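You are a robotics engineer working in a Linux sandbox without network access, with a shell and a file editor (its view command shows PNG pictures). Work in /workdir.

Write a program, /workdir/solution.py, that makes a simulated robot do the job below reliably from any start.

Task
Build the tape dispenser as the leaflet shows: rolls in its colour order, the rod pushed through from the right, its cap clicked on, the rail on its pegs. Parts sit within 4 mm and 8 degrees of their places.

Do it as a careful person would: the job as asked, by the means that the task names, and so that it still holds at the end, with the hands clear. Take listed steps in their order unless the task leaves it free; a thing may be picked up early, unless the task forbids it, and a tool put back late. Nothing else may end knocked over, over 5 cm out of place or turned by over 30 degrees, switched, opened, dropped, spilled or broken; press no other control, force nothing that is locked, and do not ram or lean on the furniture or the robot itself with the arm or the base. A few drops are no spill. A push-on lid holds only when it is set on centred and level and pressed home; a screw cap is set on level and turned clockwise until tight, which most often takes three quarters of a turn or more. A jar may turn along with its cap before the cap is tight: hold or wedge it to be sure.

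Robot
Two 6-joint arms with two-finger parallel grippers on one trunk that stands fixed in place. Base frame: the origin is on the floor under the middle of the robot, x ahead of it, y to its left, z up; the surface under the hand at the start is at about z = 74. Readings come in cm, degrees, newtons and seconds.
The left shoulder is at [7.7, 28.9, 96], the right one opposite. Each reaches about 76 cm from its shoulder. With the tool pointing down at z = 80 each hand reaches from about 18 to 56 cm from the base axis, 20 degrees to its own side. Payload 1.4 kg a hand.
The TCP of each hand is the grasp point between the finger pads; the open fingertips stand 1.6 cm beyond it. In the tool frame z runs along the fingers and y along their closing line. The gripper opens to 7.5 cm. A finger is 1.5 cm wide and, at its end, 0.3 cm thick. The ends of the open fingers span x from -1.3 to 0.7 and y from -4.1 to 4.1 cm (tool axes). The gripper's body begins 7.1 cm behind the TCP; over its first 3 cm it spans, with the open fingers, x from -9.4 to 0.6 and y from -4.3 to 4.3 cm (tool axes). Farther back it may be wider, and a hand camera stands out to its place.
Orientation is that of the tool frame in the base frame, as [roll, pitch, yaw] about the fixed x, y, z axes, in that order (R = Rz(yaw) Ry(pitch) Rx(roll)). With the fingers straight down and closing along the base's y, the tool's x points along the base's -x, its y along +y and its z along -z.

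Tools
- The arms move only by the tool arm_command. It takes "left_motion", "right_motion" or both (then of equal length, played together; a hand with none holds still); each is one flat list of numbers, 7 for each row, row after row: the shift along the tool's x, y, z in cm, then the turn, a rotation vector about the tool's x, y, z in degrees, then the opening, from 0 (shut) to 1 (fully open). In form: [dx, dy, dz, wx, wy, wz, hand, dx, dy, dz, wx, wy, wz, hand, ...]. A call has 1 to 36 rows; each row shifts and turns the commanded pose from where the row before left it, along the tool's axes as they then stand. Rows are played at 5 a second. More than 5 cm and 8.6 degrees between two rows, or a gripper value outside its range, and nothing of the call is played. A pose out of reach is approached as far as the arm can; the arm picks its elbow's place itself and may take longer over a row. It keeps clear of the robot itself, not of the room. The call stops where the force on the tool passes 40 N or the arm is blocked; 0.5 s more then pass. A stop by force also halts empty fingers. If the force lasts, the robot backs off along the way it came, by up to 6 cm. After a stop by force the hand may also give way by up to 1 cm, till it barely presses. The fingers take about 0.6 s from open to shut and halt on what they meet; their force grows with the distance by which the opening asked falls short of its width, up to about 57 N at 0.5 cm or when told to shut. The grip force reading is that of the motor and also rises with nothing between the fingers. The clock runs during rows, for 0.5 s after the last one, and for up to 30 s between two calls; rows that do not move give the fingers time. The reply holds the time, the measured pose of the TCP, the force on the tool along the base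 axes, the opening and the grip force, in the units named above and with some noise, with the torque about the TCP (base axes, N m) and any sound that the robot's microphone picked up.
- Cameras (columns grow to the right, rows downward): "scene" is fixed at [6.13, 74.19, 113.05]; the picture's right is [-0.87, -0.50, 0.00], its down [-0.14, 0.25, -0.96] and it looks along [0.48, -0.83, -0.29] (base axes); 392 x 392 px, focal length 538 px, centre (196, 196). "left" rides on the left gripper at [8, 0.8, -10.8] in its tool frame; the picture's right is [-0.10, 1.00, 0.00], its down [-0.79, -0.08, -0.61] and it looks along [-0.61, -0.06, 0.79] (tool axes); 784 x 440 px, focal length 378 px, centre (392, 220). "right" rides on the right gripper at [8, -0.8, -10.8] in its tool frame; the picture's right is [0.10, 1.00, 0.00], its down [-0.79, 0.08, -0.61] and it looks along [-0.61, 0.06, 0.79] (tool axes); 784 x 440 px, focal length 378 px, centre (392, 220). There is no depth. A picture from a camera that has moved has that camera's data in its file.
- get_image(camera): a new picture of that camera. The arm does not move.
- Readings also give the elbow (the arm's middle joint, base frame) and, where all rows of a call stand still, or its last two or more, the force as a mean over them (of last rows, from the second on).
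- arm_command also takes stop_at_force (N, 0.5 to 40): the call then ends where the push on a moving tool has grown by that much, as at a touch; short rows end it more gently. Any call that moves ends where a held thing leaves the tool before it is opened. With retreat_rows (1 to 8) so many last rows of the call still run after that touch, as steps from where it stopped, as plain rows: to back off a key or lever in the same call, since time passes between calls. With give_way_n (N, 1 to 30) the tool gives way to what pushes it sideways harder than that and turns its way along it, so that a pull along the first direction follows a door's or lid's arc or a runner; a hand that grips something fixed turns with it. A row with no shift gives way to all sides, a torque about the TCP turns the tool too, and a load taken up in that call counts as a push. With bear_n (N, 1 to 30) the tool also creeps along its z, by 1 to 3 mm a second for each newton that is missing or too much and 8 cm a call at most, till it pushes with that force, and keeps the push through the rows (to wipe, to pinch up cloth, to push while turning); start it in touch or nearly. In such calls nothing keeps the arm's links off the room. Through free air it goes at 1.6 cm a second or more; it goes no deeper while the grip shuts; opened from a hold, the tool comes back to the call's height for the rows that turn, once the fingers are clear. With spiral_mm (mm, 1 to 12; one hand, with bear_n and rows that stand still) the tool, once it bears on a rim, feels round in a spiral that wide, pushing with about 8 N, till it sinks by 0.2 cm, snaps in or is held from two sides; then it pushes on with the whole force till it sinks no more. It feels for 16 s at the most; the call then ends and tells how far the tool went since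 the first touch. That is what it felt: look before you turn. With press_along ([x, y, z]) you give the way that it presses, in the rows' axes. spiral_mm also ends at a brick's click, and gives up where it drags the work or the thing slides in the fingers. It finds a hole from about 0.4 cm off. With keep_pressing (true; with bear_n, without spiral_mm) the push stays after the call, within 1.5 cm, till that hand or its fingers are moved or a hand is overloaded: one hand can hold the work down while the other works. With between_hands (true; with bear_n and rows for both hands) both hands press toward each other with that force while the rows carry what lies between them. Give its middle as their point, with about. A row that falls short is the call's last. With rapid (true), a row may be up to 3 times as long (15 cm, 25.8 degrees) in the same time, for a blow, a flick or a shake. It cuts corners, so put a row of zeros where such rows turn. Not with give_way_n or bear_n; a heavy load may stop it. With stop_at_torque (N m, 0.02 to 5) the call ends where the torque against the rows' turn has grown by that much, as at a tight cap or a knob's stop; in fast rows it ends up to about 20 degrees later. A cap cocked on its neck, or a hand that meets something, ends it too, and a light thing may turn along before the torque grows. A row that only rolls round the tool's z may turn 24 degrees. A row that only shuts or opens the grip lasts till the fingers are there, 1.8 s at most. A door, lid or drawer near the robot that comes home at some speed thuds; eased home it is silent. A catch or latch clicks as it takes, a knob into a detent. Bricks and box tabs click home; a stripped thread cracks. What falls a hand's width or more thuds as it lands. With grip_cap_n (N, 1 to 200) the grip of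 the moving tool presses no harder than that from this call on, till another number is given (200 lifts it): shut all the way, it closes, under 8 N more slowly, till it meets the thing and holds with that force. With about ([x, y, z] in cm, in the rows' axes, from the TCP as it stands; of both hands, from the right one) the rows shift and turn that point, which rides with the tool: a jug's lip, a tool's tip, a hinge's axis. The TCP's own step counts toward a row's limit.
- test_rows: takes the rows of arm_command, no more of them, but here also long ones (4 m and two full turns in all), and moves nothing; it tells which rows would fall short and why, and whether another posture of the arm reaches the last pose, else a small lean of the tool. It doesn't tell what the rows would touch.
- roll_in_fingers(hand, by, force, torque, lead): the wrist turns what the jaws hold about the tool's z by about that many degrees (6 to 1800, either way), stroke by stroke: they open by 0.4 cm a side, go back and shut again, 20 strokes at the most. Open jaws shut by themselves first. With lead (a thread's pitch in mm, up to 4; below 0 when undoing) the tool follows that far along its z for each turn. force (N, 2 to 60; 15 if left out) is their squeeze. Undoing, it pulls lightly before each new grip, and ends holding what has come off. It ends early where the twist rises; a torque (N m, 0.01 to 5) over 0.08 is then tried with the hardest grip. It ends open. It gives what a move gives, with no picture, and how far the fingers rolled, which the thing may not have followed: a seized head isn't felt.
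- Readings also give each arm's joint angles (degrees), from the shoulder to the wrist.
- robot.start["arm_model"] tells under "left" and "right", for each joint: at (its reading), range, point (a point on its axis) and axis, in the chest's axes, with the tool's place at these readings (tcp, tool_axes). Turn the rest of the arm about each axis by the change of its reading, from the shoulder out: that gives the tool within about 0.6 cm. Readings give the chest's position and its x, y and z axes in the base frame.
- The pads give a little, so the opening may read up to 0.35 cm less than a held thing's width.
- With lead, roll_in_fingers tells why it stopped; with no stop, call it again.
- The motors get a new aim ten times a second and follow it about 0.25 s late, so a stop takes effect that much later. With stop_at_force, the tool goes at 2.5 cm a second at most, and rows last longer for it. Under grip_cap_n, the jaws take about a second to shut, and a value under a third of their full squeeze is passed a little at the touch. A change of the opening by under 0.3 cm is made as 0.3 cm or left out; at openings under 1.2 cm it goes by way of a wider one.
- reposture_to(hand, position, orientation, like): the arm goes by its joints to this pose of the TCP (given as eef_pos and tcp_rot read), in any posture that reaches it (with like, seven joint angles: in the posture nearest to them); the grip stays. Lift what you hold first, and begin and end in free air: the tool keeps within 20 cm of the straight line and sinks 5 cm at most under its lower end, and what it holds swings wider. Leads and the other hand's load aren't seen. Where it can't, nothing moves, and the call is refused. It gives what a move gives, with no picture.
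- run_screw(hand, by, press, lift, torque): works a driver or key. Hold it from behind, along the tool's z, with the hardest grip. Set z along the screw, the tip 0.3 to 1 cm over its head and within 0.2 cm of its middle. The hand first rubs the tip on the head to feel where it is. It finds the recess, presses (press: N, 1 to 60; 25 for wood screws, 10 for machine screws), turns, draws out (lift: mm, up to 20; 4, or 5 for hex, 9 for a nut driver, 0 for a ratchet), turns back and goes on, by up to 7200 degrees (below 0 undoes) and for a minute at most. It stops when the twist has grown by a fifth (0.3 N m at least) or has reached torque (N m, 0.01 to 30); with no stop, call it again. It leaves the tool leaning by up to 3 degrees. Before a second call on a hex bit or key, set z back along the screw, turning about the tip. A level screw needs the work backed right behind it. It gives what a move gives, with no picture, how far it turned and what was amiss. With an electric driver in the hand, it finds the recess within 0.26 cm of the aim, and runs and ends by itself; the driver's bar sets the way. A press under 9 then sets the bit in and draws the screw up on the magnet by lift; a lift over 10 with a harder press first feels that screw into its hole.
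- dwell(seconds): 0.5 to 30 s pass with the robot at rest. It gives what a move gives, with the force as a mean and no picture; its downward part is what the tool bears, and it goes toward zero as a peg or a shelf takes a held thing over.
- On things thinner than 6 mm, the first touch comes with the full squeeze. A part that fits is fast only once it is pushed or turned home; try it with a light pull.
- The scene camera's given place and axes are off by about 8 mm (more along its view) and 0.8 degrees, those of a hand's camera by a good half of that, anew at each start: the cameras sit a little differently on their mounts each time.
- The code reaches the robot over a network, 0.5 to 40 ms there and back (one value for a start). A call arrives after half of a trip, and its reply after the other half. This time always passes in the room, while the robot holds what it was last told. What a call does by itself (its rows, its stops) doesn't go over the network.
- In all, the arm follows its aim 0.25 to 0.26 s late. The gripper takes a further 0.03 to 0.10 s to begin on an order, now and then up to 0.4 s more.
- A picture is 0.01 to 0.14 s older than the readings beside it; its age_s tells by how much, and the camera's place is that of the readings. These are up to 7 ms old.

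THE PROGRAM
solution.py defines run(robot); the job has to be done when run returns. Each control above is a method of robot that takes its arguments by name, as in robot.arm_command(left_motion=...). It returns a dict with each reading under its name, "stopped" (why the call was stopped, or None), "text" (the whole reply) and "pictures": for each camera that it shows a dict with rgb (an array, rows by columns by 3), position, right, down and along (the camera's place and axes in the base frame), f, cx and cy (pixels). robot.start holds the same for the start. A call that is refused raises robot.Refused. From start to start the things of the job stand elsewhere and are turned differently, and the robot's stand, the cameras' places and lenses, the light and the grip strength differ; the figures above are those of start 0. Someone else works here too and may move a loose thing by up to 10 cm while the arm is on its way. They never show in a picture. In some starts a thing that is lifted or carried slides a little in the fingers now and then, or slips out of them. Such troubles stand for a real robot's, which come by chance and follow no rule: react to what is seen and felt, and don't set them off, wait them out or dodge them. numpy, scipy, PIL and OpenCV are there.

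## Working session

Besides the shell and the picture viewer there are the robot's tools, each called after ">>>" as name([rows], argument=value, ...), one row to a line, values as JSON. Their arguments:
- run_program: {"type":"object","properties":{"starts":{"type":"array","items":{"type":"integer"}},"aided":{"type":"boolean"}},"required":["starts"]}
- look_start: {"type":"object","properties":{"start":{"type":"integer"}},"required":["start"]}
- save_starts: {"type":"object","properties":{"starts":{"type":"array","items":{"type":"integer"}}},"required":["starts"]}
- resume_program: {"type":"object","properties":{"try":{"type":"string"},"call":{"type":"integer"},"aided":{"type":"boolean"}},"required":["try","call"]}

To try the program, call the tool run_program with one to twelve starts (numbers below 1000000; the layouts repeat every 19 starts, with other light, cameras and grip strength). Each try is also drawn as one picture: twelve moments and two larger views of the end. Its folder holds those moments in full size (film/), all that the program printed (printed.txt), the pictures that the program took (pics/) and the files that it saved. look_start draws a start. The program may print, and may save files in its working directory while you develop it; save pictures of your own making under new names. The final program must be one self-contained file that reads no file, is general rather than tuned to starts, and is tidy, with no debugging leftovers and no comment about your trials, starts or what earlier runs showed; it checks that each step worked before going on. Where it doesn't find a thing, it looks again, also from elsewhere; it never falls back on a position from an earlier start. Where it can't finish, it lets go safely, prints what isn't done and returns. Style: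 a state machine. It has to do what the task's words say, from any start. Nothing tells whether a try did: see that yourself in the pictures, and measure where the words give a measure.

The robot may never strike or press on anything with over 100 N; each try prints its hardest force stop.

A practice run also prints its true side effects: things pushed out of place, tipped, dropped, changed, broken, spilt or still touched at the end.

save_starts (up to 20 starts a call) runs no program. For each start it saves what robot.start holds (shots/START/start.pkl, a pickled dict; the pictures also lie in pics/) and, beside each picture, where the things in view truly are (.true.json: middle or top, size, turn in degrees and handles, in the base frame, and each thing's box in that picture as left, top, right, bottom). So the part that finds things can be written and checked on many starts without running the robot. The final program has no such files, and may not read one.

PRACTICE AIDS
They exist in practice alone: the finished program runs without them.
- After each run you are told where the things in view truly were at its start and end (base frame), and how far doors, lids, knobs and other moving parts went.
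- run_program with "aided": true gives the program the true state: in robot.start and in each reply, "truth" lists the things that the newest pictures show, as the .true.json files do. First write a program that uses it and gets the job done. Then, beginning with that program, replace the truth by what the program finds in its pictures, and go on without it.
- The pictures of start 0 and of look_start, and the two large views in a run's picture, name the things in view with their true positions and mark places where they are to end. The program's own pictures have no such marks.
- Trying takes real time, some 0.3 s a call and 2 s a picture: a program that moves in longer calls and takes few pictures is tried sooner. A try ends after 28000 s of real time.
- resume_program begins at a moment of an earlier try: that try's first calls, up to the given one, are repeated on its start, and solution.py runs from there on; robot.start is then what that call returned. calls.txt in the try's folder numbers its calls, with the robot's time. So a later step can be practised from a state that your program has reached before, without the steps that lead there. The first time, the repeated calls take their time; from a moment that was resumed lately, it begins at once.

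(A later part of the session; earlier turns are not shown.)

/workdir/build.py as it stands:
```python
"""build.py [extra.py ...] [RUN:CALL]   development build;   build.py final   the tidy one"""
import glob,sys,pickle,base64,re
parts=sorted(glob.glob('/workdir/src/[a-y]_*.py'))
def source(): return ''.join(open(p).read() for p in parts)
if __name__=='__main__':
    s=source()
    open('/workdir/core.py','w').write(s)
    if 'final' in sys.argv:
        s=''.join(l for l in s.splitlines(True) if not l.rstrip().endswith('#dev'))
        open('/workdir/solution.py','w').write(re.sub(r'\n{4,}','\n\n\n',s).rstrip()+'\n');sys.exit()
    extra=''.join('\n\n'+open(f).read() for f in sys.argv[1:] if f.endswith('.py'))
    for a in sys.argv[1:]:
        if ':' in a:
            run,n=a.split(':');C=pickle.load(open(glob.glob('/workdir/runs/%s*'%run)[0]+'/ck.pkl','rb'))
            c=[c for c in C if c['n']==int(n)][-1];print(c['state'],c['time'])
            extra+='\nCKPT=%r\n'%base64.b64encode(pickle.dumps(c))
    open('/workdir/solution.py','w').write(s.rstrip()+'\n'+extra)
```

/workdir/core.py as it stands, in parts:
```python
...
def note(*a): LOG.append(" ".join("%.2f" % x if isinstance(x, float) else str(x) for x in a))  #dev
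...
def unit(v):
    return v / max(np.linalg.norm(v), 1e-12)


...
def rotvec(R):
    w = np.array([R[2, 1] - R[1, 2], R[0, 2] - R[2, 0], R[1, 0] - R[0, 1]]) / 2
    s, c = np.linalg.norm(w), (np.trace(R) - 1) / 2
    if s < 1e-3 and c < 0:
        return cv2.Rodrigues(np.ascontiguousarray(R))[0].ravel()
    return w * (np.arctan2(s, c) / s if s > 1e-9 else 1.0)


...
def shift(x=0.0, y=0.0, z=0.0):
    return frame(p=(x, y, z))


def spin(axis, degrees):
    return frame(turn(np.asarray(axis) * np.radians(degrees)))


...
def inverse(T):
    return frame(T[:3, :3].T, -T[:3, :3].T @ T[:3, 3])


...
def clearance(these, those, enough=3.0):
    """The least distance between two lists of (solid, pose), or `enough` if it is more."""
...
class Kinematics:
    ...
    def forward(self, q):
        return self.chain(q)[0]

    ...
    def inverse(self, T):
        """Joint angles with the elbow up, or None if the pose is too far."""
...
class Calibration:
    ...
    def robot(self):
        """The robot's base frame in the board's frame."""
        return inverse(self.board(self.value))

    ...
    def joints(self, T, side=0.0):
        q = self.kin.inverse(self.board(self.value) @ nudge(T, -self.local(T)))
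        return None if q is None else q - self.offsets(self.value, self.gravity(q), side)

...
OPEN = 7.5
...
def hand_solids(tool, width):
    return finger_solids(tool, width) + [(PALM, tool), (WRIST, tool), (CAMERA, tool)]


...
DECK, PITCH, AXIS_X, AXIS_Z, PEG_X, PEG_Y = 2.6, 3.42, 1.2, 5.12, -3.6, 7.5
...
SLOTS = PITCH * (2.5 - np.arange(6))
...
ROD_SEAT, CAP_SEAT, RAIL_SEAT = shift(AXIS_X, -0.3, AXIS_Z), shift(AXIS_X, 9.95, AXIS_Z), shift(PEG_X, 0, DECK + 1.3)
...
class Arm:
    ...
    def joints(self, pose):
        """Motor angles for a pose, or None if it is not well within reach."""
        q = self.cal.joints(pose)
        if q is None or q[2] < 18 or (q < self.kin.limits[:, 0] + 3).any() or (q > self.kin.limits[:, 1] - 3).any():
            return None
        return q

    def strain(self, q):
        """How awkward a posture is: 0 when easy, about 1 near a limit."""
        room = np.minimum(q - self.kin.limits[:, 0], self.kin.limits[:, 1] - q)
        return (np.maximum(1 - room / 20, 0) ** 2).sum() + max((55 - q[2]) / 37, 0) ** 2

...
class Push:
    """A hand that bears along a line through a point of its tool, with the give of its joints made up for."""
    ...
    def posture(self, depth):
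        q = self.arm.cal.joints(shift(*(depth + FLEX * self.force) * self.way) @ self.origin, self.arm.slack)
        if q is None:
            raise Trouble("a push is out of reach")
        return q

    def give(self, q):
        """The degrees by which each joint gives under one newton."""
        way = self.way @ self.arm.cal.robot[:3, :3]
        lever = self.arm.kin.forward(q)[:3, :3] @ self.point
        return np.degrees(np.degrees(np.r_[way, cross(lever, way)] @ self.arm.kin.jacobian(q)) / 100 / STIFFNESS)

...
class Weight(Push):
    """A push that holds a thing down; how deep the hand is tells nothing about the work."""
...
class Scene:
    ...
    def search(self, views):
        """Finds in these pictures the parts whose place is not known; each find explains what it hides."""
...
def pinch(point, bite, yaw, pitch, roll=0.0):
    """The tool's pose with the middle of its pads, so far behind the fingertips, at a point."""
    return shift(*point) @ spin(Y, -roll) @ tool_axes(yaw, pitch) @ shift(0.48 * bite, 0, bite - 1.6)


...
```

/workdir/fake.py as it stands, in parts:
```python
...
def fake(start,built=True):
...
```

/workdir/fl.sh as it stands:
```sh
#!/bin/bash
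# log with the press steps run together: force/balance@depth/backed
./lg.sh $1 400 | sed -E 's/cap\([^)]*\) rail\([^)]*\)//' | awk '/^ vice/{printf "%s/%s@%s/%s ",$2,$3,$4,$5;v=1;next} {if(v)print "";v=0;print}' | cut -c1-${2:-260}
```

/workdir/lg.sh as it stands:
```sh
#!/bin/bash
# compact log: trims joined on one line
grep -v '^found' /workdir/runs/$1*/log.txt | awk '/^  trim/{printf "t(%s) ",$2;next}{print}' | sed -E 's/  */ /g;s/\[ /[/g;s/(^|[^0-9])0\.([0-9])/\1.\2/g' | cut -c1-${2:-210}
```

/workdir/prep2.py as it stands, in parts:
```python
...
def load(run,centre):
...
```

```bash
cd /workdir && ./fl.sh 042_start0
```

```text
== aim_rod call 250 t 489.40
chose rod right .75 .50
look 0 right True [-.02 .08 .19] 497.00
relocate rod [.01 -.02 .01 .03 0. -.05] 1.00 89
at grasp [.04 .04 .03 0. .14 .04]
gripped 2.27 56.60 [-.04 .14 -.16 .29 .23 -.02]
lifted 2.27 [-.03 -.01 -.44 -.04 .4 -.02] [1.1, .9, -2.7]
look 1 right True [-.12 .08 -.05] 509.80
look 2 left True [.02 .04 -.04] 516.80
hold [-.03 0. .2 -.2 0. .25] .89 257 [.02 .02 .02 .17 0. .14]
track [.02 0. .12] .97 32 -1.2/.94 5.0/.77 5.1/.99 4.8/.61 5.2/.70 5.0/.89
poise [-.44 -1.05 1.09 -.46 -1.05 1.18]
t(1.43) t(1.20) t(1.07) t(.58) look 3 right True [-.06 -.07 -.02] 526.40
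look 4 left True [-0. -.04 -.02] 516.80
hold [.02 .01 -.02 -.06 0. -.1 ] .92 255 [.02 .03 .03 .17 0. .14]
track [-.01 0. .1 ] .94 35 -.8/.93 5.1/.77 5.1/.99 4.9/.59 5.2/.71 5.0/.91
poise [.18 -.1 .1 .04 -.1 .06]
t(.52) look 5 right True [-.05 -.02 -.03] 529.10
look 6 left True [-0. -.07 -.02] 516.80
hold [0. -.01 -0. -.04 -0. -.06] .93 255 [.02 .03 .03 .17 0. .14]
track [-.01 -0. .08] .94 34 -.6/.93 5.2/.76 5.1/.99 4.9/.61 5.2/.70 5.0/.91
poise [.02 -.01 -.07 .01 -.01 -.03]
TRUE poised [31.7, .5] -90.00 (-.0 -.2 .0/5) (-.0 -.3 .0/5) (-.0 -.3 .0/5) (-.0 -.3 .0/5) (-.1 -.3 .0/5) (-.2 .0 .0/1) rod(.3 -20.6 -.1/90)  rolls -.3 -.3 -.3 -.3 .2
== push_rod call 271 t 529.10
look 7 left True [-.07 .01 -.04] 531.20
track [0. -0. -.29] .89 44 -1.9/1.00 5.0/.77 5.0/.89 5.0/.67 5.2/.72 5.0/.98
at grasp [.22 .02 -.14 .28 .03 .19]
gripped .40 57.10 [.31 .06 -.3 .2 -.35 .27]
TRUE steady [31.7, .5] -90.00 (.1 .2 .0/0) (-.0 .0 .0/1) (-.0 -.3 .0/5) (-.0 -.3 .0/5) (-.1 -.3 .0/5) (-.2 .0 .0/1) rod(.2 -20.5 -.2/90)  rolls .0 -.2 -.2 -.3 .2
.0/4.0@-19.96/.00 .0/4.0@-19.37/.00 .0/4.0@-18.66/.00 .0/4.0@-18.57/.00 1.3/4.0@-18.58/.00 2.7/4.0@-18.56/.00 4.1/4.0@-18.56/.00 5.5/4.0@-18.57/.00 7.0/4.0@-18.56/.00 8.3/4.0@-18.53/.00 9.7/4.0@-18.53/.00 11.1/4.0@-18.51/.00 12.5/4.0@-18.35/.00 13.5/4.0@-17.95
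pressed 15 steps 14.5 N short -.19 False
TRUE end [31.7, .5] -90.00 (.1 .2 .0/0) (-.0 .0 .0/0) (-.0 -.2 .0/5) (-.0 -.2 .0/5) (-.1 -.2 .0/5) (-.2 .0 .0/0) rod(.1 -17.1 -.1/90)  rolls .0 -.2 -.2 -.2 .3
9.7/2.7@-17.04/.00 4.8/1.3@-17.02/.00 .0/.0@-17.11/.00 
TRUE relaxed [31.7, .5] -90.00 (.1 .2 .0/0) (-.0 .0 .0/0) (-.0 -.2 .0/5) (-.0 -.2 .0/5) (-.1 -.2 .0/5) (-.2 .0 .0/0) rod(.1 -17.1 -.1/90)  rolls .0 -.2 -.2 -.2 .3
rod at [-.02 -17.11 -.08 -.3 -.04 -.19]
== push_rod call 301 t 557.90
.0/4.0@-17.03/.00 6.3/4.0@-17.01/.00 9.3/4.0@-16.99/.00 11.5/4.0@-16.76/.00 12.3/4.0@-16.42/.00 12.9/4.0@-16.08/.00 13.5/4.0@-15.61/.00 
STOP stopped in row 3 (left hand): the arm was blocked (arm near the other arm); the commanded pose is now the measured one time: 566.8
left_eef_pos: [32.98, -8.01, 83.86]
left_tcp_rot: [-179.9, 9.8, 179.9]
left_wrist_force: [1.3, -.3, 1.9]
left_ft_torque: [.04, .07, .0]
left_gripper_width: .4
left_grip_force: 57.1
le
13.8/4.0@-15.83/.00 
pressed 7 steps .0 N short 1.69 False
TRUE end [31.7, .5] -90.00 (-.0 .1 .0/0) (-.0 .0 .0/0) (-.0 -.2 .0/5) (-.0 -.2 .0/5) (-.1 -.2 .0/5) (-.1 .0 .0/0) rod(.1 -15.5 .0/90)  rolls .1 -.2 -.2 -.2 .3
.0/.0@-15.52/.00 
TRUE relaxed [31.7, .5] -90.00 (.1 .1 .0/0) (-.0 .0 .0/0) (-.0 -.2 .0/5) (-.0 -.2 .0/5) (-.1 -.2 .0/5) (-.1 .0 .0/0) rod(.1 -15.5 -.1/89)  rolls .1 -.2 -.2 -.2 .3
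rod at [.01 -15.52 -.19 -.21 -.08 .11]
TROUBLE push_rod the rod does not go through a hole
== end call 314 t 568.00
```

```bash
cd /workdir && cat > x10.py <<'E'
def experiment(J,state):
    L,R=J.left,J.right
    def rows(arm,poses):
        out=[];T0=arm.kin.forward(arm.aim)
        for T in poses:
            q=arm.cal.joints(T);T1=arm.kin.forward(q);st=inverse(T0)@T1;T0=T1
            out+=[*st[:3,3],*np.degrees(rotvec(st[:3,:3])),arm.opening/OPEN]
        return [float(x) for x in out]
    B=J.base.pose
    for lp,rp,rr in ((10,20,0),(10,45,0),(30,20,0),(30,20,-30),(-15,20,30),(10,32,0)):
        lt=B@shift(AXIS_X,SLOTS[-1],AXIS_Z)@pinch((0,0,2.45),0,0,lp)
        ds=np.arange(-17,-1,0.5)
        rt=[B@shift(y=d)@ROD_SEAT@spin(Y,-rr)@pinch((0,-9.8,-0.5),0,90,rp) for d in ds]
        try:
            r=J.robot.test_rows(left_motion=rows(L,[lt]*len(ds)),right_motion=rows(R,rt))
            note(lp,rp,rr,r['text'][:330].replace('\n',' '))
        except Exception as e: note(lp,rp,rr,repr(e)[:200])
        note('   mine',*['%d:%.1f'%(i+1,clearance(hand_solids(T,2.3),hand_solids(lt,0.4),9)) for i,T in enumerate(rt) if i%3==0])
E
python3 build.py xdev.py x10.py 042_start0:301; python3 - <<'E'
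from fake import *
T=pickle.load(open(glob.glob('/workdir/runs/042_*')[0]+'/trace.pkl','rb'));J=fake(0)
i=[k for k,t in enumerate(T) if 'blocked' in t['text']][0]
for k in (i-4,i-2,i):
    l,r=sorted(T[k:k+2],key=lambda t:t['hand'])
    f=lambda t,key:getattr(J,t['hand']).kin.forward(t['aims'][-1] if key else t['q'])
    for key in (0,1): print(k,key,f(l,key)[:3,3].round(1),f(r,key)[:3,3].round(1),round(clearance(hand_solids(f(l,key),.4),hand_solids(f(r,key),2.3),9),2))
E
```

```text
push_rod 557.9
64 0 [32.9 -8.1 83.6] [ 33.  -25.6  80.7] 4.09
64 1 [32.4 -9.1 78.7] [ 34.3 -19.5  81.4] 0.26
66 0 [32.9 -8.1 83.6] [ 33.  -25.2  80.7] 3.64
66 1 [32.4 -9.1 78.5] [ 34.4 -18.9  81.5] -0.16
68 0 [33.  -8.  83.9] [ 33.  -25.4  80.7] 3.79
68 1 [32.5 -9.1 78.4] [ 34.4 -18.3  81.6] -0.67
```

>>> resume_program(try="042_start0", call=301)

```text
start 0: the program ran to its end; ended at 558 s after 5 calls; force stops 0; side effects: tape divider is still touched; tape rod is still touched; picture: runs/043_start0/film.png
truly, at the start (base frame, cm): dispenser base middle [50.5, 1.6, 76.8], turned -95.0 degrees; divider middle [48.8, 33.8, 78.5], turned -89.0 degrees; divider middle [48.9, 29.8, 78.5], turned -89.0 degrees; divider middle [48.9, 25.8, 78.5], turned -89.0 degrees; divider middle [49.0, 21.8, 78.5], turned -89.0 degrees; divider middle [49.0, 17.8, 78.5], turned -89.0 degrees; divider middle [49.0, 13.8, 78.5], turned -89.0 degrees; washi tape middle [36.0, -32.1, 77.2], turned -176.0 degrees; washi tape middle [36.1, -43.3, 77.2], turned -176.0 degrees; washi tape middle [35.9, -20.9, 77.2], turned -176.0 degrees; washi tape middle [36.0, -37.7, 77.2], turned -176.0 degrees; washi tape middle [35.9, -26.5, 77.2], turned -176.0 degrees; dispenser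 rod middle [54.0, -31.4, 76.2], turned -96.0 degrees; front rail middle [37.8, 2.1, 76.3], turned 106.0 degrees; end cap middle [36.0, 17.6, 76.2], turned -89.0 degrees; blue project board middle [41.2, -4.8, 75.1], turned -89.0 degrees
truly, at the end (base frame, cm): dispenser base middle [31.7, 0.5, 76.8], turned -90.0 degrees; divider middle [32.7, 9.1, 80.0], turned 90.0 degrees; divider middle [32.8, 5.4, 80.0], turned -90.0 degrees; divider middle [32.9, 2.0, 80.0], turned -90.0 degrees; divider middle [32.9, -1.4, 80.0], turned -90.0 degrees; divider middle [32.9, -4.6, 80.0], turned -90.0 degrees; divider middle [33.0, -7.9, 80.0], turned -90.0 degrees; washi tape middle [32.8, 7.6, 79.8], turned 0.0 degrees; dispenser rod middle [33.0, -16.9, 79.9], turned -179.0 degrees; front rail middle [29.6, 25.9, 76.3], turned 90.0 degrees; end cap middle [36.0, 17.6, 76.2], turned -90.0 degrees; blue project board middle [41.2, -4.8, 75.1], turned -89.0 degrees; tape dispenser leaflet middle [73.4, -14.1, 87.3], turned -99.0 degrees; folded teal t-shirt middle [59.5, -63.2, 77.1], turned -89.0 degrees
```

```bash
cd /workdir && cat runs/043_start0/log.txt | cut -c1-400
```

```text
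10 20 0 right hand would fall short: row 17, 18, 19, 20, 21, 22, 23, 24, 25, 26, 27, 28, 29, 30, 31, 32 (row 17: the arm would meet the other arm; short by 0.5 cm and 0.0 degrees; no clear posture reaches the last pose from here; it does with the tool turned by [30.0, 1.0, -1.0] degrees about the base axes)
   mine 1:6.9 4:5.4 7:3.9 10:2.4 13:0.9 16:-0.6 19:-2.0 22:-3.4 25:-3.8 28:-3.8 31:-3.9
10 45 0 every row is in reach
   mine 1:9.0 4:9.0 7:9.0 10:7.5 13:6.0 16:4.5 19:3.0 22:1.5 25:0.0 28:-1.5 31:-3.0
30 20 0 right hand would fall short: row 19, 20, 21, 22, 23, 24, 25, 26, 27, 28, 29, 30, 31, 32 (row 19: the arm would meet the other arm; short by 0.7 cm and 0.0 degrees; no clear posture reaches the last pose from here; it does with the tool turned by [30.0, 1.0, -1.0] degrees about the base axes)
   mine 1:6.9 4:5.4 7:3.9 10:2.4 13:0.9 16:-0.6 19:-2.1 22:-3.6 25:-4.8 28:-4.8 31:-5.8
30 20 -30 every row is in reach
   mine 1:6.9 4:5.4 7:3.9 10:2.4 13:0.9 16:-0.4 19:-1.6 22:-1.7 25:-1.7 28:-2.3 31:-2.8
-15 20 30 TypeError("unsupported operand type(s) for -: 'NoneType' and 'float'")
   mine 1:6.9 4:5.4 7:4.0 10:2.8 13:2.2 16:1.8 19:1.5 22:1.1 25:0.3 28:0.3 31:0.3
10 32 0 right hand would fall short: row 25, 26, 27, 28, 29, 30, 31, 32 (row 25: the arm would meet the other arm; short by 0.6 cm and 0.0 degrees; no clear posture reaches the last pose from here; it does with the tool turned by [15.0, 0.0, 0.0] degrees about the base axes)
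   mine 1:9.0 4:7.8 7:6.3 10:4.8 13:3.3 16:1.8 19:0.3 22:-1.2 25:-2.7 28:-4.1 31:-4.4
== end call 306 t 558.00
```

```bash
cd /workdir && cat > x10.py <<'E'
import re
def experiment(J,state):
    L,R=J.left,J.right
    def rows(arm,qs):
        out=[];T0=arm.kin.forward(arm.aim)
        for q in qs:
            T1=arm.kin.forward(q);st=inverse(T0)@T1;T0=T1
            out+=[*st[:3,3],*np.degrees(rotvec(st[:3,:3])),arm.opening/OPEN]
        return [float(x) for x in out]
    B=J.base.pose
    for lp,rp,rr in ((10,20,0),(30,20,0),(30,20,15),(30,20,25),(20,20,25),(10,20,30),(40,20,15),(30,28,0),(30,28,15),(20,28,20),(-10,20,-25),(10,45,0)):
        res=[]
        for k in (5,2):
            lt=B@shift(AXIS_X,SLOTS[k],AXIS_Z)@pinch((0,0,2.45),0,0,lp)
            rt=B@shift(y=SLOTS[k]+3.42+1.9-10.4)@ROD_SEAT@spin(Y,rr)@pinch((0,-9.8,-0.5),0,90,rp)
            W=Weight(L,lt,(0,0,4),B[:3,:3]@unit(np.array([0,-0.3,-1])));P=Push(R,rt,(0,0,1.1),B[:3,1])
            ql,qr=[],[]
            for F in range(0,36):
                W.force,P.force=F+4,F
                q=W.posture(0);ql.append(q+W.force*W.give(q));q=P.posture(0.3);qr.append(q+F*P.give(q))
            t=J.robot.test_rows(left_motion=rows(L,ql),right_motion=rows(R,qr))['text']
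            m=re.search(r'row (\d+): ([^;]*)',t)
            res+=[(m.group(1)+' '+m.group(2)[-14:]) if m else 'ok','%.2f %.2f'%(L.strain(ql[0]),R.strain(qr[0]))]
        q=R.joints(B@shift(y=-20.6)@ROD_SEAT@spin(Y,rr)@pinch((0,-9.8,-0.5),0,90,rp))
        note(lp,rp,rr,*res,'before',None if q is None else R.strain(q))
E
python3 build.py xdev.py x10.py 042_start0:301
```

```text
push_rod 557.9
```

>>> resume_program(try="042_start0", call=301)

```text
start 0: the program ran to its end; ended at 559 s after 24 calls; force stops 0; side effects: tape divider is still touched; tape rod is still touched; picture: runs/044_start0/film.png
truly, at the start (base frame, cm): dispenser base middle [50.5, 1.6, 76.8], turned -95.0 degrees; divider middle [48.8, 33.8, 78.5], turned -89.0 degrees; divider middle [48.9, 29.8, 78.5], turned -89.0 degrees; divider middle [48.9, 25.8, 78.5], turned -89.0 degrees; divider middle [49.0, 21.8, 78.5], turned -89.0 degrees; divider middle [49.0, 17.8, 78.5], turned -89.0 degrees; divider middle [49.0, 13.8, 78.5], turned -89.0 degrees; washi tape middle [36.0, -32.1, 77.2], turned -176.0 degrees; washi tape middle [36.1, -43.3, 77.2], turned -176.0 degrees; washi tape middle [35.9, -20.9, 77.2], turned -176.0 degrees; washi tape middle [36.0, -37.7, 77.2], turned -176.0 degrees; washi tape middle [35.9, -26.5, 77.2], turned -176.0 degrees; dispenser rod middle [54.0, -31.4, 76.2], turned -96.0 degrees; front rail middle [37.8, 2.1, 76.3], turned 106.0 degrees; end cap middle [36.0, 17.6, 76.2], turned -89.0 degrees; blue project board middle [41.2, -4.8, 75.1], turned -89.0 degrees
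truly, at the end (base frame, cm): dispenser base middle [31.7, 0.5, 76.8], turned -90.0 degrees; divider middle [32.7, 9.1, 80.0], turned 90.0 degrees; divider middle [32.8, 5.4, 80.0], turned -90.0 degrees; divider middle [32.9, 2.0, 80.0], turned -90.0 degrees; divider middle [32.9, -1.4, 80.0], turned -90.0 degrees; divider middle [32.9, -4.6, 80.0], turned -90.0 degrees; divider middle [33.0, -7.9, 80.0], turned -89.0 degrees; washi tape middle [32.8, 7.6, 79.8], turned 0.0 degrees; washi tape middle [32.8, 3.7, 79.8], turned 0.0 degrees; washi tape middle [32.9, 0.3, 79.8], turned 0.0 degrees; washi tape middle [32.9, -3.1, 79.8], turned 0.0 degrees; washi tape middle [32.9, -6.3, 79.8], turned 0.0 degrees; dispenser rod middle [33.0, -16.9, 79.9], turned -179.0 degrees; front rail middle [29.6, 25.9, 76.3], turned 90.0 degrees; end cap middle [36.0, 17.6, 76.2], turned -90.0 degrees; blue project board middle [41.2, -4.8, 75.1], turned -89.0 degrees
```

```bash
cd /workdir && cat runs/044_start0/log.txt | cut -c1-200
```

```text
10 20 0 ok 0.00 0.00 ok 0.00 0.00 before 0.00
30 20 0 ok 0.00 0.00 ok 0.00 0.00 before 0.00
30 20 15 14 e robot's body 0.00 0.00 ok 0.00 0.00 before 0.00
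30 20 25 14 e robot's body 0.00 0.00 24 e robot's body 0.00 0.00 before 0.02
20 20 25 ok 0.00 0.00 ok 0.00 0.00 before 0.02
10 20 30 13  the other arm 0.00 0.07 ok 0.00 0.01 before 0.21
40 20 15 2 e robot's body 0.00 0.00 1 e robot's body 0.00 0.00 before 0.00
30 28 0 14  the other arm 0.00 0.00 ok 0.00 0.00 before 0.05
30 28 15 14 e robot's body 0.00 0.00 ok 0.00 0.00 before 0.01
20 28 20 14  the other arm 0.00 0.00 ok 0.00 0.00 before 0.01
-10 20 -25 ok 1.38 0.00 ok 0.00 0.00 before 0.00
10 45 0 ok 0.00 0.01 35  the other arm 0.00 0.00 before None
== end call 325 t 558.00
```

```bash
cd /workdir && ls && wc -l src/*.py && cat src/j_job.py
```

```text
build.py
core.py
dbg.py
dims.py
e1.py
fake.py
fit1.py
fl.sh
grid.py
kin.py
kv.py
lg.sh
lib0.py
lib1.py
meas.py
mont.py
p11.py
pics
plot.py
prep.py
prep2.py
runs
shots
solution.py
src
start0
t1.py
t10.py
t11.py
t12.py
t13.py
t14.py
t15.py
t16.py
t17.py
t18.py
t19.py
t2.py
t20.py
t21.py
t22.py
t23.py
t24.py
t25.py
t26.py
t27.py
t28.py
t29.py
t3.py
t30.py
t31.py
t32.py
t33.py
t34.py
t35.py
t36.py
t37.py
t38.py
t39.py
t4.py
t40.py
t41.py
t42.py
t43.py
t44.py
t5.py
t6.py
t7.py
t8.py
t9.py
v
x1.py
x10.py
x2.py
x3.py
x4.py
x5.py
x6.py
x7.py
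x8.py
x9.py
xdev.py
xs.py
xstop.py
  184 src/a_head.py
  151 src/b_kin.py
  235 src/c_view.py
  165 src/d_fit.py
  107 src/e_parts.py
  317 src/f_arm.py
   79 src/g_find.py
  175 src/h_scene.py
  226 src/i_hands.py
  352 src/j_job.py
 1991 total
# ---------------------------------------------------------------- the job

# Stations of the left hand, mirrored for the right: distance from the robot, place along the board, yaw and pitch.
SURVEY = ((26, 26, 0, -5), (32, 42, -90, -5), (33, 18, -90, 0), (25, 8, -15, 0))
SEARCH = ((22, 14, -40, -20), (36, 8, 0, -10), (36, 24, -30, -10), (24, 36, 20, -15))


class Job(Hands):
    """One method for each state."""

    def __init__(self, robot):
        super().__init__(robot)
        self.robot, self.start, self.order = robot, robot.start, None
        self.based = self.homed = self.clicked = self.checked = False
        self.drag = 0.0

    def get_bearings(self):
        """Ties both hand cameras to the board."""
        for arm in self.arms:
            arm.find_mount(View(self.start["pictures"][arm.hand]))
        self.lookouts = []
        for arm in self.arms:
            for x, y, yaw, pitch in ((26, 26, 0, -5), (27, 34, 0, -5), (27, 18, 10, 0), (32, 38, 0, 0), (30, 42, -20, 0)):
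                pose = shift(x, y * arm.side, 99) @ tool_axes(yaw * arm.side, pitch)
                arm.swing(arm.kin.inverse(pose), opening=0 if arm.mount is not None else OPEN)
                view = self.look(arm)
                if view.fixed:
                    self.lookouts.append(view)
                    break
            else:
                raise Trouble("the %s camera does not find the board" % arm.hand)
        return "survey"

    def survey(self):
        """Looks over the whole board with the free hands and finds every part; at first it also reads the leaflet."""
        views, self.lookouts = self.lookouts, []
        for arm in self.arms:
            self.park(arm)
        for stations in (SURVEY[bool(views):], SEARCH):
            for arm in self.arms:
                for x, y, yaw, pitch in stations:
                    pose = shift(self.spot(x, 0)[0, 3], y * arm.side, 20 + 4 * bool(arm.load)) @ tool_axes(yaw * arm.side, pitch)
                    self.travel(arm, self.nearest(arm, pose), None if arm.load else 0)
                    views += [view for view in [self.look(arm)] if view.fixed]
                self.park(arm)
            self.find_parts(views)
            readings = collections.Counter(order for view in views * (not self.order) for order in leaflet_orders(view))
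            note(readings)  #dev
            if not self.lost() and (self.order or readings):
                break
        else:
            raise Trouble("the %s is not to be seen" % ([part.name for part in self.lost()] + ["leaflet"])[0])
        if not self.order:
            self.order = readings.most_common(1)[0][0]
            for part in self.parts:
                if part.rack:
                    x, y, z = part.rack
                    self.racks.append((Solid(box((-x, x), (-y, y), (0, z))), flat(*part.pose[:2, 3], yaw_of(part.pose))))

    def find_parts(self, views):
        for part in self.parts:
            if part.pose is not None and part.seat is None and all(arm.load is not part for arm in self.arms):
                try:
                    self.relocate(part, views)
                except Trouble:
                    part.pose = None
                    self.set_base(self.base.pose)
        self.search(views)

    def site_cost(self, pose):
        """How ill a place suits the work on the base."""
        x, y, _ = apply(inverse(self.left.cal.robot), pose[:3, 3])
        block = BASE.at(pose)[:1]
        room = clearance(block, self.bodies([self.base, self.rail]), 2.5)
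        blocked = clearance(block, RAIL.at(self.rail.pose)) < 2.5
        return ((x - 32) / 4) ** 2 + ((y - 1) / 3) ** 2 + (yaw_of(pose) / 4) ** 2 + (2.5 - room) ** 3 + 1.5 * blocked

    def place_base(self):
        """Brings the base square before the robot with its pegs in front; tells whether it is there."""
        sites = [self.spot(x, y) for x in range(28, 40) for y in range(-4, 8)]
        costs = [self.site_cost(site) for site in sites]
        site = sites[np.argmin(costs)]
        good = self.site_cost(self.base.pose) < min(costs) + 1.2
        block = BASE.at(self.base.pose if good else site)[:1]
        note("site", site[:3, 3], min(costs), self.site_cost(self.base.pose))  #dev
        if clearance(block, RAIL.at(self.rail.pose)) < (1.8 if good else 2.5):
            spots = self.free_spots(self.rail, range(22, 46, 2), range(-30, 40, 4), (0, 180), 3.5)
            goals = [(0.03 * sum(apart(pose, self.rail.pose) * np.array([1, 0.1])) + 0.1 * max(pose[0, 3] - site[0, 3], 0), pose)
                     for pose in spots if clearance(block, RAIL.at(pose), 4) >= 3.5]
            self.convey(self.rail, self.rail_grasps(), sorted(goals, key=lambda goal: goal[0])[:30], 30)
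        elif not good:
            self.convey(self.base, self.base_grasps(), [(0, site)], 200)
        else:
            self.based = True

    def base_grasps(self):
        across = [Grasp(abs(y) / 3 + pitch / 60, arm, pinch((AXIS_X, y, DECK + 0.45), 0, yaw, pitch), 4.94, 6.6)
                  for arm in self.arms for y in CRADLES[1:4] for yaw in (90, -90) for pitch in (0, 20, 35)]
        along = [Grasp(1.5 + pitch / 60, arm, pinch((-0.4, 0, DECK + 0.45), 0, yaw, pitch), 2.5, 3.0)
                 for arm in self.arms for yaw in (0, 180) for pitch in (0, 20, 35)]
        return across + along

    def rail_grasps(self):
        return [Grasp(abs(pitch - 10) / 60, arm, pinch((0, 0, 0.0), 0, yaw, pitch), 1.4, 3.2)
                for arm in self.arms for yaw in (90, -90) for pitch in (-10, 10, 30)]

    def set_divider(self):
        slot = min(y for y in SLOTS if not any(d.seat is not None and abs(d.seat[1, 3] - y) < 1 for d in self.dividers))
        part = min((d for d in self.dividers if d.seat is None), key=lambda d: d.pose[1, 3])
        seat = shift(AXIS_X, slot, AXIS_Z)
        over = shift(z=3.1) @ seat
        grasps = [Grasp(abs(pitch - 20) / 30, self.left, pinch((0, 0, 0.5), 0, -90, pitch), 5.6, 7.0) for pitch in (5, 20)]
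        grasp = self.choose(part, grasps, [self.base.pose @ seat])
        arm = grasp.arm
        self.take(part, grasp, 30, 2.5)
        self.travel(arm, arm.joints(self.base.pose @ shift(z=0.5) @ over @ grasp.tool))
        self.poise(arm, lambda: self.base.pose @ over, box((-2.8, 2.8), (0,), (-3.7, 0)), (0.1, 0.08, 0.3))
        self.guide(arm, [shift(z=-0.15) @ seat], 2.5)
        self.let_go(arm, 5)
        self.check_seat(part, seat, [self.look(arm)], LEAN, HINGE)

    def set_roll(self):
        part, y = next((roll, y) for colour, y in zip(self.order[::-1], CRADLES[::-1]) for roll in self.rolls
                       if roll.name.startswith(colour) and roll.seat is None)

        def cornered(aside, height, tilt):
            return shift(AXIS_X, y + aside, TOP + height) @ spin(X, tilt) @ shift(0, 1.25, 2.2)

        over, low = cornered(-0.45, 0.7, 20), cornered(-1.25, -3.3, 0)
        grasps = [Grasp(abs(pitch - 8) / 30, self.right, pinch((0, 0, 1.35), 0, 0, pitch), 2.5, 4.2) for pitch in (-5, 8, 20, 35)]
        grasp = self.choose(part, grasps, [self.base.pose @ over, self.base.pose @ low])
        arm = grasp.arm
        self.take(part, grasp, 15, 2.5)
        self.travel(arm, arm.joints(self.base.pose @ shift(z=0.7) @ over @ grasp.tool))
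        for push in (2.1, 2.4, 2.7):
            self.poise(arm, lambda: self.base.pose @ over, np.array([(0, -1.25, -2.2)]), (0.25, 0.15, 0.25))
            if self.guide(arm, [cornered(-0.45, -0.55, 20), cornered(0.2 - push, -0.55, 20), cornered(-push, -0.55, 0),
                                cornered(-push, -1.3, 0)], 2.5)[2] < 0.6 and self.guide(arm, [cornered(-1.25, -2, 0), low], 2.5)[2] < 0.6:
                break
            arm.line(shift(z=TOP + 3.5 - (arm.pose @ arm.hold)[2, 3]) @ arm.pose)
        else:
            raise Trouble("the %s does not go between its dividers" % part.name)
        self.let_go(arm, 3)
        self.check_seat(part, shift(AXIS_X, y, ROLL_Z), [self.look(arm)], (0.2, 0.25, 0.3, 2, 0, 2))

    def row(self):
        """The built-in dividers from right to left."""
        return sorted(self.dividers, key=lambda part: part.place[1, 3])

    def aim_rod(self):
        """Holds the rod in line with the holes, its tip just before the first."""
        before = shift(y=-20.6) @ ROD_SEAT
        grasps = [Grasp(abs(pitch - 20) / 20, self.right, pinch((0, -9.8, -0.5), 0, 90, pitch), 2.4, 4.2) for pitch in (0, 10, 20)]
        grasp = self.choose(self.rod, grasps, [self.base.pose @ before, self.base.pose @ ROD_SEAT])
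        arm = grasp.arm
        self.take(self.rod, grasp, 200, 3)
        self.travel(arm, arm.joints(self.base.pose @ shift(0, -1, 1.2) @ before @ grasp.tool))
        self.watch(self.left, (AXIS_X, -10, AXIS_Z), -10, 20, 22)
        self.poise(arm, lambda: self.base.pose @ shift(x=self.row()[0].seat[0, 3] - AXIS_X) @ before, np.array([(0, 10.7, 0), (0, -9.7, 0)]),
                   np.array([(0.12, 0.4, 0.12), (0.3, 0.4, 0.3)]), 1.5 * Y, self.left)
        tru(self, "poised")  #dev
        self.rod.seat, self.rod.place, self.rod.spread = inverse(self.base.pose) @ self.rod.pose, ROD_SEAT, THREADED

    def steady(self, part):
        """Pinches a built-in divider upright by its top, ready to bear down on it and so on the base."""
        arm = self.left
        grasp, rise = Grasp(0, arm, pinch((0, 0, 2.45), 0, 0, 10), 0.5, 3.0), shift(z=2.8)
        if arm.load is not part:
            if arm.load:
                self.let_go(arm, 2.8)
            self.travel(arm, arm.joints(rise @ self.base.pose @ part.place @ grasp.tool), grasp.opening)
            self.track_base([self.look(arm)])
            self.close_on(part, grasp, self.base.pose @ part.place @ grasp.tool, rise, 200)
            tru(self, "steady")  #dev
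        return Weight(arm, arm.pose, arm.hold[:3, 3], self.base.pose[:3, :3] @ unit(np.array([0, -0.3, -1])))

    def bear(self, arm, seat):
        """A push along the rod by the hand that holds its head or its cap."""
        middle = apply(arm.hold, (0, -9.7 if arm.load is self.rod else 0, 0))
        return Push(arm, self.base.pose @ seat @ inverse(arm.hold), middle, -arm.side * self.base.pose[:3, 1])

    def headroom(self, arm, seat):
        """How far short of its seat the load must stop for the fingers to stay off the outer dividers."""
        outer = [body for y in SLOTS[[0, -1]] for body in DIVIDER.at(shift(AXIS_X, y, AXIS_Z))]
        return next(short for short in np.arange(0, 8, 0.1) if short > 7.8 or clearance(
            finger_solids(shift(y=arm.side * short) @ seat @ inverse(arm.hold), arm.width), outer, 0.1) >= 0.1)

    def holes_passed(self):
        return int((SLOTS < self.rod.seat[1, 3] + 9.7).sum())

    def drive_rod(self, depth, divider, sign=1, rate=1.5):
        """Pushes or pulls the rod along its line to so far beyond its seat; tells how far it stayed short."""
        arm, weight = self.right, self.steady(divider)
        push = self.bear(arm, shift(z=-0.05) @ ROD_SEAT)
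        push.way, weight.way[1] = sign * push.way, sign * weight.way[1]
        press = Press(push, weight, 4)
        short = press.close(sign * depth, rate, self.drag + 9 if self.drag else 28, self.drag)
        self.check_grip(arm)
        tru(self, "relaxed")  #dev
        note("rod at", difference(ROD_SEAT, self.rod.seat) * [1, 1, 1, 57, 57, 57])  #dev
        if short < 0.3 and not self.drag:
            self.drag = press.force
        return short

    def push_rod(self):
        """Pushes the rod through one more hole. It sits tight, and would lever loose dividers out of their slots."""
        passed = self.holes_passed()
        depth = SLOTS[-1 - passed] + 1.7 - 10.7 - ROD_SEAT[1, 3]
        if depth > -self.headroom(self.right, ROD_SEAT):
            self.hold_end(self.rod)
        if self.drive_rod(depth, self.row()[max(passed - 1, 0)]) > 0.6:
            raise Trouble("the rod does not go through a hole")

    def home_rod(self):
        self.hold_end(self.rod)
        self.drive_rod(0.55, self.row()[4])
        self.drive_rod(0, self.row()[4], -1, 0.8)
        self.let_go(self.left, 3)
        self.homed = True
        tru(self, "homed")  #dev

    def hold_end(self, part):
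        """Takes the built-in rod by its head, or its cap, with the hand leaning away from the dividers."""
        arm, y = (self.right, -10.0) if part is self.rod else (self.left, 0.3)
        if arm.load is part and self.headroom(arm, part.place) < 0.45:
            return
        if arm.load:
            self.let_go(arm, 3)
        self.seize(part, Grasp(0, arm, pinch((0, y, -0.4), 0, -90 * arm.side, 45), 2.4, 4.0), 40)

    def rod_end(self):
        """The pose of the cap when it is home on the rod, as the rod lies in the last hole."""
        x, _, z = max((part.seat[:3, 3] for part in self.dividers), key=lambda centre: centre[1])
        return shift(x, self.rod.seat[1, 3] + CAP_SEAT[1, 3] - ROD_SEAT[1, 3], z)

    def set_cap(self):
        self.hold_end(self.rod)
        grasps = [Grasp((32 - pitch) / 20, self.left, pinch((0, 0.35, pitch / 100 - 0.44), 0, -90, pitch), 2.4, 4.0)
                  for pitch in (10, 20, 26, 32)]
        grasp = self.choose(self.cap, grasps, [self.base.pose @ CAP_SEAT])
        arm, before = grasp.arm, shift(y=2.4)
        self.take(self.cap, grasp, 50, 3)
        self.travel(arm, arm.joints(self.base.pose @ shift(0, 2.5, 0.5) @ before @ self.rod_end() @ grasp.tool))
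        self.poise(arm, lambda: self.base.pose @ before @ self.rod_end(), np.array([(0, -1.1, 0)]), (0.08, 0.3, 0.08), -1.5 * Y)
        tru(self, "poised")  #dev
        short = max(self.headroom(arm, CAP_SEAT) - 0.5 + CAP_SEAT[1, 3] - self.rod_end()[1, 3], 0.2)
        if self.press_cap(-short, 10) > 0.7:
            arm.line(self.base.pose @ before @ self.rod_end() @ inverse(arm.hold))
            raise Trouble("the cap does not slide onto the rod")
        self.cap.seat, self.cap.place, self.cap.spread = self.rod_end(), CAP_SEAT, (0.1, 0.5, 0.15, 4, 0, 2)
        self.check_grip(arm)

    def press_cap(self, depth, most):
        press = Press(self.bear(self.left, self.rod_end()), self.bear(self.right, self.rod.seat))
        short = press.close(depth, 1.4, most)
        self.clicked = press.snapped
        self.track_base([self.look(arm, free=False) for arm in self.arms])
        for arm in self.arms:
            self.check_grip(arm)
        tru(self, "relaxed")  #dev
        return short

    def click_cap(self):
        self.hold_end(self.rod)
        self.hold_end(self.cap)
        self.press_cap(1.5, 32)
        if not self.clicked:
            raise Trouble("the cap does not click")

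    def set_rail(self):
        for arm in self.arms:
            if arm.load in (self.rod, self.cap):
                self.let_go(arm, 4)
        tru(self, "free")  #dev
        grasps = [Grasp(pitch / 30, arm, pinch((0, -y * arm.side, 0.5), 0, -90 * arm.side, pitch), 1.4, 3.0)
                  for arm in self.arms for pitch, y in ((5, 0.5), (15, 1.25))]
        grasp = self.choose(self.rail, grasps, [self.base.pose @ RAIL_SEAT])
        arm, watcher, over = grasp.arm, self.other(grasp.arm), shift(z=1.9) @ RAIL_SEAT
        self.take(self.rail, grasp, 40, 2.5)
        self.travel(arm, arm.joints(self.base.pose @ shift(-1.5, 0, 1) @ over @ grasp.tool))
        self.watch(watcher, (PEG_X, PEG_Y * watcher.side, 4), -55 * watcher.side, 35, 25)
        self.poise(arm, lambda: self.base.pose @ over, box((0,), (-PEG_Y, PEG_Y), (-1.3,)), (0.08, 0.08, 0.25), watcher=watcher)
        tru(self, "poised")  #dev
        self.guide(arm, [shift(z=0.2) @ RAIL_SEAT], 2)
        tru(self, "down")  #dev
        push = Push(arm, self.base.pose @ RAIL_SEAT @ inverse(arm.hold), arm.hold[:3, 3], -Z)
        if all(Press(push).close(0.5, 2, most) > 1.0 for most in (8, 18)):
            arm.line(self.base.pose @ over @ inverse(arm.hold))
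            raise Trouble("the rail does not go onto its pegs")
        self.let_go(arm, 4, 2.0)
        self.check_seat(self.rail, RAIL_SEAT, [self.look(arm), self.look(watcher)], (0.15, 0.15, 0.5, 3, 2, 1))

    def inspect(self):
        """Measures the finished dispenser from both sides."""
        views = []
        for arm in self.arms:
            self.park(arm)
        for arm in self.arms:
            for y, yaw in ((3, -10), (7, -50)):
                self.watch(arm, (0, y * arm.side, 5), yaw * arm.side, 20, 24)
                views.append(self.look(arm))
            self.park(arm)
        self.track_base(views)
        for part in self.parts[1:]:
            fit = self.fit(part, part.pose, (0.15, 0.2, 0.15, 2, 1, 1), views)
            note("final", part.name, difference(self.base.pose @ part.place, fit.pose) * [1, 1, 1, 57, 57, 57], fit.support, fit.count)  #dev
        tru(self, "final")  #dev
        self.checked = True

    def recover(self):
        """Frees the hands of what is lost or built in and lifts them clear."""
        for arm in self.arms:
            if arm.load and not self.holds(arm):
                if arm.load.seat is None:
                    arm.load.pose = None
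                arm.load = None
                arm.grip(arm.grasp.opening)
            elif arm.load and arm.load.seat is not None:
                self.let_go(arm, 4)
            if self.height(arm, arm.q) < 10:
                arm.line(shift(z=10.5 - self.height(arm, arm.q)) @ arm.pose)
        return "survey"

    def next_state(self):
        if not self.based:
            return "place_base"
        for state, parts in (("set_divider", self.dividers), ("set_roll", self.rolls), ("aim_rod", [self.rod])):
            if any(part.seat is None for part in parts):
                return state
        if not self.homed:
            return "push_rod" if self.holes_passed() < 5 else "home_rod"
        if self.cap.seat is None:
            return "set_cap"
        if not self.clicked:
            return "click_cap"
        if self.rail.seat is None:
            return "set_rail"
        return None if self.checked else "inspect"

    def run(self, state="get_bearings"):
        troubles = collections.Counter()
        while state:
            checkpoint(self, state)  #dev
            try:
                state = getattr(self, state)() or self.next_state()
            except (Trouble, self.robot.Refused) as trouble:
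                note("TROUBLE", state, trouble)  #dev
                print("%s: %s" % (state, trouble))
                troubles[state] += 1
                if troubles[state] > 2:
                    return
                state = "recover" if state != "get_bearings" else state
```

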